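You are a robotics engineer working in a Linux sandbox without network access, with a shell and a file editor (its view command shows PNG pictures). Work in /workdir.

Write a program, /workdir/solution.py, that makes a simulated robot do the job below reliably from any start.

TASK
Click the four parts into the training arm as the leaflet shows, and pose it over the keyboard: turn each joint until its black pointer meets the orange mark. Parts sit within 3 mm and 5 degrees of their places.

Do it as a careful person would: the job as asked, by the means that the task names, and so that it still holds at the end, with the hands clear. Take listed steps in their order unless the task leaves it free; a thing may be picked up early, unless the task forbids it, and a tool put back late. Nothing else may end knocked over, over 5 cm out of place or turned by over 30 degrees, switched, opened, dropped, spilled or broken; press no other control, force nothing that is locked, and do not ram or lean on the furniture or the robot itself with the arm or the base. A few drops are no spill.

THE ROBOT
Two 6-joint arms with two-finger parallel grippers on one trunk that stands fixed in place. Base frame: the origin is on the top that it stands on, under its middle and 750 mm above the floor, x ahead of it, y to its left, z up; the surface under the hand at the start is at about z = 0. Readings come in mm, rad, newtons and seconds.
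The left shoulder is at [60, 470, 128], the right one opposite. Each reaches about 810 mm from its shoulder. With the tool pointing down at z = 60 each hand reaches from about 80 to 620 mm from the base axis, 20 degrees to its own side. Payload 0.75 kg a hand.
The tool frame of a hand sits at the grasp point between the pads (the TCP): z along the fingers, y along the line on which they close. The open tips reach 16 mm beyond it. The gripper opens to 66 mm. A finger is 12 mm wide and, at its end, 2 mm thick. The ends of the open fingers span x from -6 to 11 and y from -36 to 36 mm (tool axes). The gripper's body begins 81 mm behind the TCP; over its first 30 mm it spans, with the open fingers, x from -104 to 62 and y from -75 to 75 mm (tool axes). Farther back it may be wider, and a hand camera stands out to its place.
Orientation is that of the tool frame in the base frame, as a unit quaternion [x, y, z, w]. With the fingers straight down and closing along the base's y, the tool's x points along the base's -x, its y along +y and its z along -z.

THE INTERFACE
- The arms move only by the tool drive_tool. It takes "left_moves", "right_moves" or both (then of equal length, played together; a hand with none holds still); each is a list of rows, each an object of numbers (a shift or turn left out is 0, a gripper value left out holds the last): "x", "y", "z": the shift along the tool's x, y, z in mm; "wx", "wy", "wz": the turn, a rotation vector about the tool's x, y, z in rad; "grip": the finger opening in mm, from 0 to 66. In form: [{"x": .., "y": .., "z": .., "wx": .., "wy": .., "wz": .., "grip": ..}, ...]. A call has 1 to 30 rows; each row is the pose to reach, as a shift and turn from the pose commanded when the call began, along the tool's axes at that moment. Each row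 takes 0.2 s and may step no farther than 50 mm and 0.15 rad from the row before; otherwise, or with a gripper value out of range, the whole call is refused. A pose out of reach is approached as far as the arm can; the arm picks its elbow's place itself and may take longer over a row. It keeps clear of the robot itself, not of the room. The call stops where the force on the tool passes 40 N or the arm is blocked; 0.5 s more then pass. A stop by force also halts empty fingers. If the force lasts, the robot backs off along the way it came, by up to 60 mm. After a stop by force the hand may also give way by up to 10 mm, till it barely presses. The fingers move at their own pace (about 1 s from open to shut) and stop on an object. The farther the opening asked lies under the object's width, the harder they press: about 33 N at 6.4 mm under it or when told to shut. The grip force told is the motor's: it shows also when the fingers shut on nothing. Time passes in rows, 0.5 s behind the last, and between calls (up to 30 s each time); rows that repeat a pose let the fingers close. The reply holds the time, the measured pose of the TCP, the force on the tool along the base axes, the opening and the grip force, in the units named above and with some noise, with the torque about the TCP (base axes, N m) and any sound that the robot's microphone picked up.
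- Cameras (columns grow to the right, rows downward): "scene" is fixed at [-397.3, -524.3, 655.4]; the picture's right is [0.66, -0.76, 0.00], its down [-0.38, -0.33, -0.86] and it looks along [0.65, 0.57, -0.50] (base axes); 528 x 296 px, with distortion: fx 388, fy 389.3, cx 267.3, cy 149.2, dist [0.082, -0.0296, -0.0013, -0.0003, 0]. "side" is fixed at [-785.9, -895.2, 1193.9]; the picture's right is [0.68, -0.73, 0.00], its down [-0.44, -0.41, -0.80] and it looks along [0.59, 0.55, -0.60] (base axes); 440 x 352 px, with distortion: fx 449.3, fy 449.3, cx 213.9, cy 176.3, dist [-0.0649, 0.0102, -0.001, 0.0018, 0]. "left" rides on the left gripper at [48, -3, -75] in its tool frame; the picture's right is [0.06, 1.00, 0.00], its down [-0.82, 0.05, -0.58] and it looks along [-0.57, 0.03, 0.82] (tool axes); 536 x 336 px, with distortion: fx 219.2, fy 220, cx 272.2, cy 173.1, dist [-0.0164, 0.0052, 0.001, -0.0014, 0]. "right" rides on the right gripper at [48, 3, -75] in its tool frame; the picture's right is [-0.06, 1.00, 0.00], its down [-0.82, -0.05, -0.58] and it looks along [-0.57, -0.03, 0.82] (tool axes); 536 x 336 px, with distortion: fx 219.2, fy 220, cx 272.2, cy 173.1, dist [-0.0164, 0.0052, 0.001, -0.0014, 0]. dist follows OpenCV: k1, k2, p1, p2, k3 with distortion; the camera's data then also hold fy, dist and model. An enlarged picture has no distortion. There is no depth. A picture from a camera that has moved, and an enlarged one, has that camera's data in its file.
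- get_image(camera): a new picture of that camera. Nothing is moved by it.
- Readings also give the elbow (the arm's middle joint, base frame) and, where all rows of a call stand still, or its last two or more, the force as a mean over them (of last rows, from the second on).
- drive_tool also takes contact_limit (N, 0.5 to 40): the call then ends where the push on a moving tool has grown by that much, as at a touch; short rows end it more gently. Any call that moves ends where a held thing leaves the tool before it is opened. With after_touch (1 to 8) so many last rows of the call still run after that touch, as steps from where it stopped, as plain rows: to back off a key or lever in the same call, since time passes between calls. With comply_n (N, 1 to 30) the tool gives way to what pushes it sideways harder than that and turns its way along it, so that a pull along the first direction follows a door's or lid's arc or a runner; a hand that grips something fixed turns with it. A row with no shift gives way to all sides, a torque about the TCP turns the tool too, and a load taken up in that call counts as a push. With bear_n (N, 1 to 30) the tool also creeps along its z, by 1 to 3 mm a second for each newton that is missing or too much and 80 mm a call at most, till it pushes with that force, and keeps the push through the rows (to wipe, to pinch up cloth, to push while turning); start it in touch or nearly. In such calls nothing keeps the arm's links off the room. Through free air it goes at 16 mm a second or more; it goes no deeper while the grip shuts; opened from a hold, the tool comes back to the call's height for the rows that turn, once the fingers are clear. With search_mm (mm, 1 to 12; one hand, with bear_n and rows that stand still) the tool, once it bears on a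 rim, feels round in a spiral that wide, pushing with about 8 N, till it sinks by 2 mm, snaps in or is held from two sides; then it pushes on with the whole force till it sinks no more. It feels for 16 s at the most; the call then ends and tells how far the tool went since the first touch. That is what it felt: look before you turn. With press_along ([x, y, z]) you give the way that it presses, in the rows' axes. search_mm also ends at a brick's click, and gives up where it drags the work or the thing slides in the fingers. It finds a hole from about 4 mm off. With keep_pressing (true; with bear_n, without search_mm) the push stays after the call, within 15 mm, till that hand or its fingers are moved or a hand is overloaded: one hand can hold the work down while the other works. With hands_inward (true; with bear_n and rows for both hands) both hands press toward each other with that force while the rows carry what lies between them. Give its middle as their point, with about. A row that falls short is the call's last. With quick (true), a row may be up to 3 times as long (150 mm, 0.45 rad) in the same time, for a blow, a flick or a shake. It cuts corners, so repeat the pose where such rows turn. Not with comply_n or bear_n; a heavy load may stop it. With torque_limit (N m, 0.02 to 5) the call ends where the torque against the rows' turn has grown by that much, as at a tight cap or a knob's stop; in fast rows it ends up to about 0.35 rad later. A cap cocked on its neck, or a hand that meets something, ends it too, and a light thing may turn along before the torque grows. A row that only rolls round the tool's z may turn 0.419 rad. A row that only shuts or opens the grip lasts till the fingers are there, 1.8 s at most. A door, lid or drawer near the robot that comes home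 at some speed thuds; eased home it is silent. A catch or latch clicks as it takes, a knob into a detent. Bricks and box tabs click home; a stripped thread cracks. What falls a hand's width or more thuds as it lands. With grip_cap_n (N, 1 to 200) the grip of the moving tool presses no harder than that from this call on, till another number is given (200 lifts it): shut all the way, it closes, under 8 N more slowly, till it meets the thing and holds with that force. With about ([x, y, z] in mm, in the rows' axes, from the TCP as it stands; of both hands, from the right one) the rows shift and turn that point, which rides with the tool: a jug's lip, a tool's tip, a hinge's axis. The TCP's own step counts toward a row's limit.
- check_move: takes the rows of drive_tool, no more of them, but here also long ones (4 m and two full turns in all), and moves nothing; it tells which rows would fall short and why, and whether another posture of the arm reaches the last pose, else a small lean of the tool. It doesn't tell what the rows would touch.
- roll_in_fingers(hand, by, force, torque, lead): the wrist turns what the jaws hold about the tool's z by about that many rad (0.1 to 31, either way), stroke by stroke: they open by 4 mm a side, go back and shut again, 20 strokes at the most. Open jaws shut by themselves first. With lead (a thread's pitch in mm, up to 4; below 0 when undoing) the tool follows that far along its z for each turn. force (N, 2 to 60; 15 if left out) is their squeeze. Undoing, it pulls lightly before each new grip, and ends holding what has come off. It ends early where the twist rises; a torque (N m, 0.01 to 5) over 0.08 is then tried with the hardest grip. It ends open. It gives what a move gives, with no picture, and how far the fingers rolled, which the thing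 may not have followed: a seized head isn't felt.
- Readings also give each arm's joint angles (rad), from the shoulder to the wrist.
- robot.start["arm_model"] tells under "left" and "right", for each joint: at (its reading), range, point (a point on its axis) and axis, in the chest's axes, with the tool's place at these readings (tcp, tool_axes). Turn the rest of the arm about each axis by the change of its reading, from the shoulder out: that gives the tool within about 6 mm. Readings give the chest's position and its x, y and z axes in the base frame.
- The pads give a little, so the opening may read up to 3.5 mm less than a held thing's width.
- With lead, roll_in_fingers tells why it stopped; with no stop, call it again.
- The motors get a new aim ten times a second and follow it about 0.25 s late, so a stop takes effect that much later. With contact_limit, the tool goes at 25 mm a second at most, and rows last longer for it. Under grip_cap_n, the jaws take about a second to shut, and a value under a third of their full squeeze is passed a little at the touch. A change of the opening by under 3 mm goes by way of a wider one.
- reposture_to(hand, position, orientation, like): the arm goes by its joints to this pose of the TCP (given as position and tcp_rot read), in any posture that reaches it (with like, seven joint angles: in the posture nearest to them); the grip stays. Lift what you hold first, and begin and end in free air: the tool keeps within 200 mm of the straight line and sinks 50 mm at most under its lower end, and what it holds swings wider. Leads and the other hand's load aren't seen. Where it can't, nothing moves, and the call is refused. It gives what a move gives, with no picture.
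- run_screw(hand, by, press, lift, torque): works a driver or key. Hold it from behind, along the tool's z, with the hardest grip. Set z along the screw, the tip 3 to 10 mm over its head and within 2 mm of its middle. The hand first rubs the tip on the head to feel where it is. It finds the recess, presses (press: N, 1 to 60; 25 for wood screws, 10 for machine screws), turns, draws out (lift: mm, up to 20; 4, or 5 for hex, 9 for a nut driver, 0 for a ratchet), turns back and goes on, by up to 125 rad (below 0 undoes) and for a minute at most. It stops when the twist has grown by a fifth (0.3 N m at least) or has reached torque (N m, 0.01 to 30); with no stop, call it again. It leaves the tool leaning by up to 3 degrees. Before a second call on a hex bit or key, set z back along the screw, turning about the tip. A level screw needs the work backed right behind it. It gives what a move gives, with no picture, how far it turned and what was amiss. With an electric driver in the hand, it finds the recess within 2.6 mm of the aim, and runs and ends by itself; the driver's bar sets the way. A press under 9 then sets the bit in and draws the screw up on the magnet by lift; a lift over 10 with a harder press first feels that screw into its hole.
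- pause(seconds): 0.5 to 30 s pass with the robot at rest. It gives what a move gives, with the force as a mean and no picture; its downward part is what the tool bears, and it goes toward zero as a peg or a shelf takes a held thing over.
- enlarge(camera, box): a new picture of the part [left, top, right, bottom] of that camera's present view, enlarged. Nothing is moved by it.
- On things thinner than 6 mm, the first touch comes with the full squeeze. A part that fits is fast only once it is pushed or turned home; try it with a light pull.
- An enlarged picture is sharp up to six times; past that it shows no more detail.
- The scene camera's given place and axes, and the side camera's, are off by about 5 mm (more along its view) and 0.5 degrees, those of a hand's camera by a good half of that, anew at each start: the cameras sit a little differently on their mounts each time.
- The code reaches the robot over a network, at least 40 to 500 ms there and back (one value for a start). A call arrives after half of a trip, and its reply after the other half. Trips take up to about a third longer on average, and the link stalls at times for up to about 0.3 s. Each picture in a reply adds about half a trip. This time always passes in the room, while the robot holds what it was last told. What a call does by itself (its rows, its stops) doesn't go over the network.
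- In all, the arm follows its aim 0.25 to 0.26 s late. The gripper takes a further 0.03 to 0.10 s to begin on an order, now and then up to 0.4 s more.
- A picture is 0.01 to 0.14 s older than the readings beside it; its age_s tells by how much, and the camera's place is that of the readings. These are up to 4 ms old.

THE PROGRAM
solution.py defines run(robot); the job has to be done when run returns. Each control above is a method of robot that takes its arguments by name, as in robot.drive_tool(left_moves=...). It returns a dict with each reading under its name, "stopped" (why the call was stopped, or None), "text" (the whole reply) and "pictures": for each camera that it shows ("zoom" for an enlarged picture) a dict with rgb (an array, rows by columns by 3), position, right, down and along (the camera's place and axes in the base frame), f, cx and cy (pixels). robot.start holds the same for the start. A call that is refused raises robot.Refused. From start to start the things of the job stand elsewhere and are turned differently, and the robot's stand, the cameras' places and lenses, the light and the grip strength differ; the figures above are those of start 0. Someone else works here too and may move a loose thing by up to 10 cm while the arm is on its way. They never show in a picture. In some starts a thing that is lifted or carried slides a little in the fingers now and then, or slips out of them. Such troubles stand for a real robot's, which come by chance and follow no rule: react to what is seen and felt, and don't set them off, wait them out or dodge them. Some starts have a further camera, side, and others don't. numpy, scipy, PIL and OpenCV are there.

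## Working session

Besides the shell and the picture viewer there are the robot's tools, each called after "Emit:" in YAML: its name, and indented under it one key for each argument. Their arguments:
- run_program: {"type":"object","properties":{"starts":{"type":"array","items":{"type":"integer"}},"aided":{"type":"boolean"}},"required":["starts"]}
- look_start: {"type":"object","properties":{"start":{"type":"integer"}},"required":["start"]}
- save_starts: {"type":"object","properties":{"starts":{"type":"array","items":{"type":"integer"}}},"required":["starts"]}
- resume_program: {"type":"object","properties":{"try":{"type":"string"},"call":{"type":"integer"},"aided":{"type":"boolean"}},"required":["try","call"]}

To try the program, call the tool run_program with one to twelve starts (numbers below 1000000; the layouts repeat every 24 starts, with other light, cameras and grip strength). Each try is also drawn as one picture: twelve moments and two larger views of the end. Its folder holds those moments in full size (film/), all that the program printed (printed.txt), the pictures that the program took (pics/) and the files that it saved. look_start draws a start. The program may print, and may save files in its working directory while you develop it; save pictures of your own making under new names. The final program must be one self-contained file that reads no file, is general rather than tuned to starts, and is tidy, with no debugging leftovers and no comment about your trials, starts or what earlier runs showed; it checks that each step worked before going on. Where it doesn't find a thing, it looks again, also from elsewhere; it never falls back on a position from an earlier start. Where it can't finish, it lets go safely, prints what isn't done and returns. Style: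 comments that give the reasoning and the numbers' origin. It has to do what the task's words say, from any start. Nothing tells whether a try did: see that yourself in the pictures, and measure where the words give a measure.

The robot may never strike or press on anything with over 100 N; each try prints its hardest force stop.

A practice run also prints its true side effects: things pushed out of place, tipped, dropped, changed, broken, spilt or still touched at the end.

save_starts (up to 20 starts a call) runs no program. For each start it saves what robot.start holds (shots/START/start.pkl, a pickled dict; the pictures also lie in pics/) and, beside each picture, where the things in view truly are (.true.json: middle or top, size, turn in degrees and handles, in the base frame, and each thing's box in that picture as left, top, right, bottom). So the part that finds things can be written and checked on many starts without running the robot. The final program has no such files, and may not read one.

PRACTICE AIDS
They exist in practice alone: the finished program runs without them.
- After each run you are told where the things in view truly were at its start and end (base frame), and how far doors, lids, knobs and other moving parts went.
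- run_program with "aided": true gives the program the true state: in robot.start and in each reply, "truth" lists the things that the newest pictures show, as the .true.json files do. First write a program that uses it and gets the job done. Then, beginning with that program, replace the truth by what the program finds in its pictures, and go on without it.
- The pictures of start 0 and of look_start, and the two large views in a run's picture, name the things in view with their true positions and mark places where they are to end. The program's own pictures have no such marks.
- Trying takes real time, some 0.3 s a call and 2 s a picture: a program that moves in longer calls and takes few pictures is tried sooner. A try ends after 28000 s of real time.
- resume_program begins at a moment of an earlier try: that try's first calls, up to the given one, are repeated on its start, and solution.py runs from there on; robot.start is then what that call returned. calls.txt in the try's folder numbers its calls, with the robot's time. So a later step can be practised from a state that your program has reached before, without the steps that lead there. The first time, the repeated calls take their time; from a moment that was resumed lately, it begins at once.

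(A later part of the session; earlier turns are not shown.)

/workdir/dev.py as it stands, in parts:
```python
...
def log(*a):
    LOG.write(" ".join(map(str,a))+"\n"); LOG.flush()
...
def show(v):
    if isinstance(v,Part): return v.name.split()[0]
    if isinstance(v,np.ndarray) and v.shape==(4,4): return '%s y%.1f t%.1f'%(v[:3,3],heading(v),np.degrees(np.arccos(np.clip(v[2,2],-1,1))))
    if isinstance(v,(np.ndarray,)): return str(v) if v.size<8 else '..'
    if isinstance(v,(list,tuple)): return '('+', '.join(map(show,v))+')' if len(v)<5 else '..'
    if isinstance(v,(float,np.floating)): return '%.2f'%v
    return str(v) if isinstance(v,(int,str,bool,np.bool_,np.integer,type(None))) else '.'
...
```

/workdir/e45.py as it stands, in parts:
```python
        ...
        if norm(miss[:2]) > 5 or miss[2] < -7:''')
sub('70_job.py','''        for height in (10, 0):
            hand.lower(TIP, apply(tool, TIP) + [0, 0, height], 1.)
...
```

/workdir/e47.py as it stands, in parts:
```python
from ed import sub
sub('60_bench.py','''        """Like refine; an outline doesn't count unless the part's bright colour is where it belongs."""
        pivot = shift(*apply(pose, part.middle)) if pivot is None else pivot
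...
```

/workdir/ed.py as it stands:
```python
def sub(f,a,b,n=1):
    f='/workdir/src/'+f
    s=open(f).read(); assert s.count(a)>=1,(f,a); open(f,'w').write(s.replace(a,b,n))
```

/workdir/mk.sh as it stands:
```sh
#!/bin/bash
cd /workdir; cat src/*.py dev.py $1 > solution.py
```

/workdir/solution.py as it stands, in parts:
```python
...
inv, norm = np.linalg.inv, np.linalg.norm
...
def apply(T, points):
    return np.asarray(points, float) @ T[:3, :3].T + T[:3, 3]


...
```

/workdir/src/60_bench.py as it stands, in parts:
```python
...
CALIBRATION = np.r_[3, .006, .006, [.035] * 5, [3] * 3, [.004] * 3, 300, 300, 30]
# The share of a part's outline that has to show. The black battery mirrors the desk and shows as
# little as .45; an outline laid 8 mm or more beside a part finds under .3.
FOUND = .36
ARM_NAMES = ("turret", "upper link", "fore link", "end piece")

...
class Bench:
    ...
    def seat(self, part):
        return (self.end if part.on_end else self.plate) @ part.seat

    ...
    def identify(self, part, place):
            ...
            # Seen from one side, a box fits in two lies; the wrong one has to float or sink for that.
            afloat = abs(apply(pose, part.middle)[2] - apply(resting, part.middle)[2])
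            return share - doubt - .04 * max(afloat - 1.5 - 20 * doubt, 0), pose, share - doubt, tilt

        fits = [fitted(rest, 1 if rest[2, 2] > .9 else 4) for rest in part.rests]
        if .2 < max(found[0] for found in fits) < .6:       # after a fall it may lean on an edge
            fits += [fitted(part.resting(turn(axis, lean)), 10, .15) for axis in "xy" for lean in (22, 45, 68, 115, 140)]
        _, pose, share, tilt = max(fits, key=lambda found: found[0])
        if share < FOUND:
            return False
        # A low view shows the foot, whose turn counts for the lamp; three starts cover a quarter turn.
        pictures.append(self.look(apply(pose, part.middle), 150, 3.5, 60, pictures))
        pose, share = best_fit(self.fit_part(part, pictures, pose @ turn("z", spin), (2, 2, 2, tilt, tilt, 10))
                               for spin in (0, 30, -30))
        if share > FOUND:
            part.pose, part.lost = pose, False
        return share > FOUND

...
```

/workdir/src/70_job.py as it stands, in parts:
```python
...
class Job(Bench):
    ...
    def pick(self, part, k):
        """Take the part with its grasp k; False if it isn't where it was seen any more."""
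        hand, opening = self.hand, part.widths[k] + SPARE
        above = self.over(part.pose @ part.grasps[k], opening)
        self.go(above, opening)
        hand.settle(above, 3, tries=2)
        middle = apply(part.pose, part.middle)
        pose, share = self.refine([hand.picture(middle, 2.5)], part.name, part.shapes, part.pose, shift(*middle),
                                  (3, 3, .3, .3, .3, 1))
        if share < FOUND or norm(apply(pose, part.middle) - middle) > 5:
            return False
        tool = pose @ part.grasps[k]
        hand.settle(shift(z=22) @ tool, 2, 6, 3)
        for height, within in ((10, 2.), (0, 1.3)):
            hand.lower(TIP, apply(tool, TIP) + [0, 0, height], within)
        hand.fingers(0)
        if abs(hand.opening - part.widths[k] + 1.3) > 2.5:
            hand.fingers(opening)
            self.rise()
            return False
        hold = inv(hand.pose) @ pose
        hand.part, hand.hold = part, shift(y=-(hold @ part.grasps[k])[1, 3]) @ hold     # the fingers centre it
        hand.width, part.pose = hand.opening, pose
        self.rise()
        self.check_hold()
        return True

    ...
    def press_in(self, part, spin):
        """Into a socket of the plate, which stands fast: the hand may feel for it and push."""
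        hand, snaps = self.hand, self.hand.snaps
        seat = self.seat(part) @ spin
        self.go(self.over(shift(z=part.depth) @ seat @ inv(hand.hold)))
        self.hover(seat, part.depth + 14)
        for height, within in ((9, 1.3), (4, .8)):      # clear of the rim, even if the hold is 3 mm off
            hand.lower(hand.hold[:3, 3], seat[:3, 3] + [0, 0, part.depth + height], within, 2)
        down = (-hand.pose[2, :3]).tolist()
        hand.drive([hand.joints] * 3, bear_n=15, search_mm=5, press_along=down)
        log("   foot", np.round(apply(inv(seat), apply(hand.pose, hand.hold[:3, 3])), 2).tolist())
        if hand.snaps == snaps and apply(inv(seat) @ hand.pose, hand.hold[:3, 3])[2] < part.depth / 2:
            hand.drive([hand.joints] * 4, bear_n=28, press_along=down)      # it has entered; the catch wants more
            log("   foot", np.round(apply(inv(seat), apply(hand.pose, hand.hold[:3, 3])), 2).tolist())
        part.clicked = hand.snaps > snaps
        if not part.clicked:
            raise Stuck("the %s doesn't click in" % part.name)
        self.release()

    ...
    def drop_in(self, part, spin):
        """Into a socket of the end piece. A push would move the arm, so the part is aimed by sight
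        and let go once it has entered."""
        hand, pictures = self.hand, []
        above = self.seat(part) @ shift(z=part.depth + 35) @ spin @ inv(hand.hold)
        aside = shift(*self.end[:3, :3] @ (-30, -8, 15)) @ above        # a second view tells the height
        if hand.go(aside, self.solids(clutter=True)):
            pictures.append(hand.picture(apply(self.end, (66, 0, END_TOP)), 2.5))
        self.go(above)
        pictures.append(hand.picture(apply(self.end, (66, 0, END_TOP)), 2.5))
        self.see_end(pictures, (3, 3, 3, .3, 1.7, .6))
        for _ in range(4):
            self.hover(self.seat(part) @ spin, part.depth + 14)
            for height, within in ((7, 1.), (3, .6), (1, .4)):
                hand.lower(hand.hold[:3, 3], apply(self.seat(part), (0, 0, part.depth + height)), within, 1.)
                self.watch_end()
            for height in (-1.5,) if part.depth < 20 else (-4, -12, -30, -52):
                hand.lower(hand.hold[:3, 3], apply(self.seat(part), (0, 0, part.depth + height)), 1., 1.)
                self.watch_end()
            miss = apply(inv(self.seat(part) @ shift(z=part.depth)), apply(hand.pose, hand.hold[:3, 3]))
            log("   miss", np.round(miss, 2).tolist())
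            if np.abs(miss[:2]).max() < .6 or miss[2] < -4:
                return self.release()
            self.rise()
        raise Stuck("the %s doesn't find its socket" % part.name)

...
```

```bash
cd /workdir && cat q12.py q13.py; ls; cat ed.py
```

```text
# replay identify / inspect on logged pictures: joint share against relaxed share
from oj import *
import os,time
def replay(run):
    L=open('runs/%s/log.txt'%run).read().split('\n')
    st=sorted(int(re.findall(r'state(\d+)',f)[0]) for f in glob.glob('runs/%s/state*.pkl'%run))
    if not st: return
    nums=[]
    for l in L:
        m=re.match(r'  f\d+ (identify|fitted|best_fit|inspect) (\S+) .* (\[[\d, ]+\])$',l)
        if m: nums=eval(m[3])
        m=re.match(r'identify\((\w+), (\[.*?\])\) c(\d+)-\d+ t\d+ -> (\w+) (.*)',l)
        if not m or '|' not in m[5] or '[' not in m[5].split('|')[-1]: continue
        place=np.array(re.findall(r'-?\d+\.?\d*',m[2]),float); call=int(m[3])
        b=job(run,max([s for s in st if s<=call]+[st[0]])); part=[p for p in b.parts if p.name.split()[0]==m[1]][0]; part.lost=True; part.seated=False
        if call<st[0]:
            for p in b.parts: p.lost=True
        T=np.array(re.findall(r'-?\d+\.?\d*',m[5].split('|')[-1]),float); y0=min((160,210,260),key=lambda y:abs(y-b.plate[1,3])); true=apply(b.plate,T[:3]-[170,y0,0])
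        P=pics(b,run,nums)
        for p,n in zip(P,nums):
            g=ld('runs/%s/p%03d.pkl'%(run,n)).get('gains',np.ones(3)); p.rgb=p.rgb*np.float32(g)
        it=iter(P+P[-1:]); b.look=lambda *a:next(it); rec=[]; rf=b.refine; fp=b.fit_part; joint=[0]
        def refine(pictures,*a):
            r=rf(pictures,*a)
            if len(pictures)>1: joint[0]=r[1]
            return r
        def fit_part(part,pictures,*a):
            r=fp(part,pictures,*a); c=(part.skin.min(0)+part.skin.max(0))/2
            rec.append((len(pictures),round(joint[0],2),round(r[1],2),round(norm(apply(r[0],c)-true)),round(abs(np.degrees(np.arccos(np.clip(r[0][2,2],-1,1)))-T[4])))); return r
        b.refine=refine; b.fit_part=fit_part
        ok=b.identify(part,place)
        pickle.dump((run,m[1],m[4],ok,norm((place-true)[:2]),rec),OUT); OUT.flush()
OUT=open('/workdir/v/%s.pkl'%sys.argv[1],'wb')
for pat in sys.argv[2:]:
    for run in sorted(glob.glob('/workdir/runs/'+pat+'*')): replay(os.path.basename(run))
import pickle,numpy as np
D=[]
for f in ('ia','ib'):
    F=open('v/%s.pkl'%f,'rb')
    while True:
        try: D.append(pickle.load(F))
        except Exception: break
print(len(D))
for name in ('radio','battery','signal','stylus'):
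    good2=[];good3=[];wrong=[];absent=[]
    for run,n,was,ok,d,rec in D:
        if n!=name: continue
        if (was=='True')!=bool(ok): print('  changed',run,n,was,ok,round(d))
        two=[r for r in rec if r[0]==2]; g=[r for r in two if r[3]<9 and r[4]<12]
        if g:
            good2.append(max(g,key=lambda r:r[2])[1:3]); w=[r for r in two if r[4]>=25]
            if w: wrong.append((round(good2[-1][1]-max(r[2] for r in w),2),round(good2[-1][0]-max(r[1] for r in w),2)))
            t=[r for r in rec if r[0]==3]
            if t: good3.append(max(t,key=lambda r:r[2])[1:3])
        else: absent.append(max(two,key=lambda r:r[2])[1:3]+(round(d),))
    f=lambda L:' '.join('/'.join('%g'%v for v in r) for r in L)
    print(name,'\n true2 (joint/relaxed)',f(sorted(good2)[:7]),'\n true3',f(sorted(good3)[:7]),'\n lead over wrong lie (relaxed/joint)',f(sorted(wrong)[:6]),'\n absent',f(sorted(absent,key=lambda r:-r[1])[:8]))
a1.py
a2.py
a3.py
a4.py
a5.py
ana.py
b1.py
b2.py
b3.py
b4.py
b5.py
b6.py
b7.py
b8.py
c1.py
c2.py
c3.py
cal.pkl
cal2.pkl
dev.py
dev_old.py
e1.py
e10.py
e11.py
e12.py
e13.py
e14.py
e15.py
e16.py
e17.py
e2.py
e20.py
e21.py
e3.py
e30.py
e4.py
e40.py
e41.py
e42.py
e43.py
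e44.py
e45.py
e46.py
e47.py
e5.py
e6.py
e7.py
e8.py
e9.py
ed.py
err.pkl
kin.py
last.sh
lay.py
lg.sh
mc.py
meas.pkl
mk.sh
mont.py
ob.py
odd.sh
oj.py
ov.py
pics
q1.py
q10.py
q11.py
q12.py
q13.py
q2.py
q3.py
q4.py
q5.py
q6.py
q7.py
q8.py
q9.py
runs
selfc.pkl
shots
solution.py
src
src_043
src_048
start0
t.py
t1.py
t2.py
t3.py
t4.py
t5.py
t6.py
tools_sum.py
v
vl.py
x1.py
x2.py
x3.py
x3a.py
x4.py
x5.py
xlib.py
def sub(f,a,b,n=1):
    f='/workdir/src/'+f
    s=open(f).read(); assert s.count(a)>=1,(f,a); open(f,'w').write(s.replace(a,b,n))
```

```bash
cd /workdir && python3 q13.py; grep -h "f[0-9]* pick" runs/05*/log.txt runs/048*/log.txt | awk '{print $3}' | sort -n | head -20 | tr '\n' ' '; echo; grep -h "f[0-9]* inspect" runs/05*/log.txt | awk '{print $3}' | sort -n | head -20 | tr '\n' ' '
```

```text
157
radio 
 true2 (joint/relaxed) 0.63/0.7 0.71/0.81 0.78/0.87 0.84/0.86 0.86/0.87 0.86/0.87 0.86/0.88 
 true3 0.68/0.9 0.74/0.9 0.8/0.92 0.81/0.85 0.82/0.92 0.83/0.95 0.84/0.88 
 lead over wrong lie (relaxed/joint) 0.23/0.2 0.24/0.25 0.29/0.3 0.36/0.4 0.37/0.39 0.37/0.39 
 absent 
battery 
 true2 (joint/relaxed) 0.57/0.71 0.58/0.64 0.61/0.74 0.64/0.64 0.65/0.72 0.67/0.68 0.67/0.75 
 true3 0.5/0.74 0.52/0.64 0.58/0.66 0.58/0.69 0.58/0.71 0.58/0.78 0.59/0.75 
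 lead over wrong lie (relaxed/joint) 0.14/0.23 0.18/0.19 0.22/0.27 0.26/0.26 0.29/0.29 0.3/0.3 
 absent 0.24/0.12/132 0.1/0.05/113
signal 
 true2 (joint/relaxed) 0.51/0.56 0.55/0.6 0.55/0.75 0.56/0.77 0.57/0.77 0.59/0.6 0.59/0.7 
 true3 0.39/0.54 0.53/0.68 0.54/0.62 0.55/0.73 0.57/0.72 0.61/0.69 0.63/0.76 
 lead over wrong lie (relaxed/joint) 0.25/0.22 0.45/0.44 0.47/0.48 0.48/0.48 0.51/0.46 0.55/0.44 
 absent 0.4/0.41/77 0.04/0.02/76
  changed 055_start2013 stylus False True 2
  changed 048_start1015 stylus False True 33
stylus 
 true2 (joint/relaxed) 0.73/0.73 0.74/0.74 0.74/0.75 0.74/0.74 0.76/0.76 0.79/0.86 0.79/0.92 
 true3 0.56/0.77 0.61/0.82 0.65/0.91 0.66/0.99 0.68/0.98 0.69/0.69 0.7/0.82 
 lead over wrong lie (relaxed/joint) 0.46/0.45 0.47/0.47 0.53/0.53 0.56/0.56 0.63/0.61 0.64/0.6 
 absent 0.41/0.43/33 0.22/0.26/43 0.3/0.15/224 0.06/0.11/83 0.06/0.06/79 0.07/0.05/96 0.04/0.02/193
0.00 0.03 0.21 0.23 0.25 0.25 0.26 0.33 0.39 0.47 0.50 0.51 0.51 0.62 0.62 0.62 0.62 0.64 0.64 0.66 
0.51 0.51 0.68 0.68 0.72 0.73 0.75 0.75 0.76 0.77 0.77 0.77 0.78 0.78 0.78 0.79 0.79 0.80 0.80 0.80 
```

```bash
cd /workdir && cp -r src src_055 && cat > e48.py <<'EOF'
from ed import sub
sub('60_bench.py','''# The share of a part's outline that has to show. The black battery mirrors the desk and shows as
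# little as .45; an outline laid 8 mm or more beside a part finds under .3.
FOUND = .36
''','''# The share of a part's outline that has to show. Two or three close views show .55 or more of it,
# and the edges of other things pass for .4 at most. In a single view from above, the black battery
# mirrors the desk and shows as little as .4, and an outline that is 8 mm off finds under .3.
FOUND, STILL_THERE = .47, .36
''')
sub('70_job.py','if share < FOUND or norm','if share < STILL_THERE or norm')
sub('70_job.py','''        log("   foot", np.round(apply(inv(seat), apply(hand.pose, hand.hold[:3, 3])), 2).tolist())
        if hand.snaps''','''        if hand.snaps''')
sub('70_job.py','''            log("   foot", np.round(apply(inv(seat), apply(hand.pose, hand.hold[:3, 3])), 2).tolist())
''','')
sub('70_job.py','''            log("   miss", np.round(miss, 2).tolist())
''','')
sub('60_bench.py','''        if share < FOUND:
            return False
        # A low''','''        if share < STILL_THERE:
            return False
        # A low''')
EOF
python3 e48.py && grep -n "log(\|FOUND\|STILL" src/*.py; cat >> dev.py <<'EOF'
_rel=Job.release
def _r(self):
    h=self.hand; p=h.part
    log('   foot',p.name,np.round(apply(inv(self.seat(p)),apply(h.pose,h.hold[:3,3])),2).tolist()); return _rel(self)
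Job.release=_r
EOF
./mk.sh; python3 -c "import ast;ast.parse(open('solution.py').read())"; df -h . | tail -1; du -sh runs
```

```text
src/25_vision.py:16:    log = np.log(rgb + 10.)
src/60_bench.py:13:FOUND, STILL_THERE = .47, .36
src/60_bench.py:391:        if share < STILL_THERE:
src/60_bench.py:397:        if share > FOUND:
src/60_bench.py:399:        return share > FOUND
src/70_job.py:189:        if share < STILL_THERE or norm(apply(pose, part.middle) - middle) > 5:
/dev/vda        252G  6.0G   76G   8% /
4.5G	runs
```

```bash
cd /workdir && sed -i 's/STILL_THERE/LIKELY/' src/*.py && ./mk.sh && grep -n "LIKELY" solution.py
```

```text
851:FOUND, LIKELY = .47, .36
1229:        if share < LIKELY:
1439:        if share < LIKELY or norm(apply(pose, part.middle) - middle) > 5:
```

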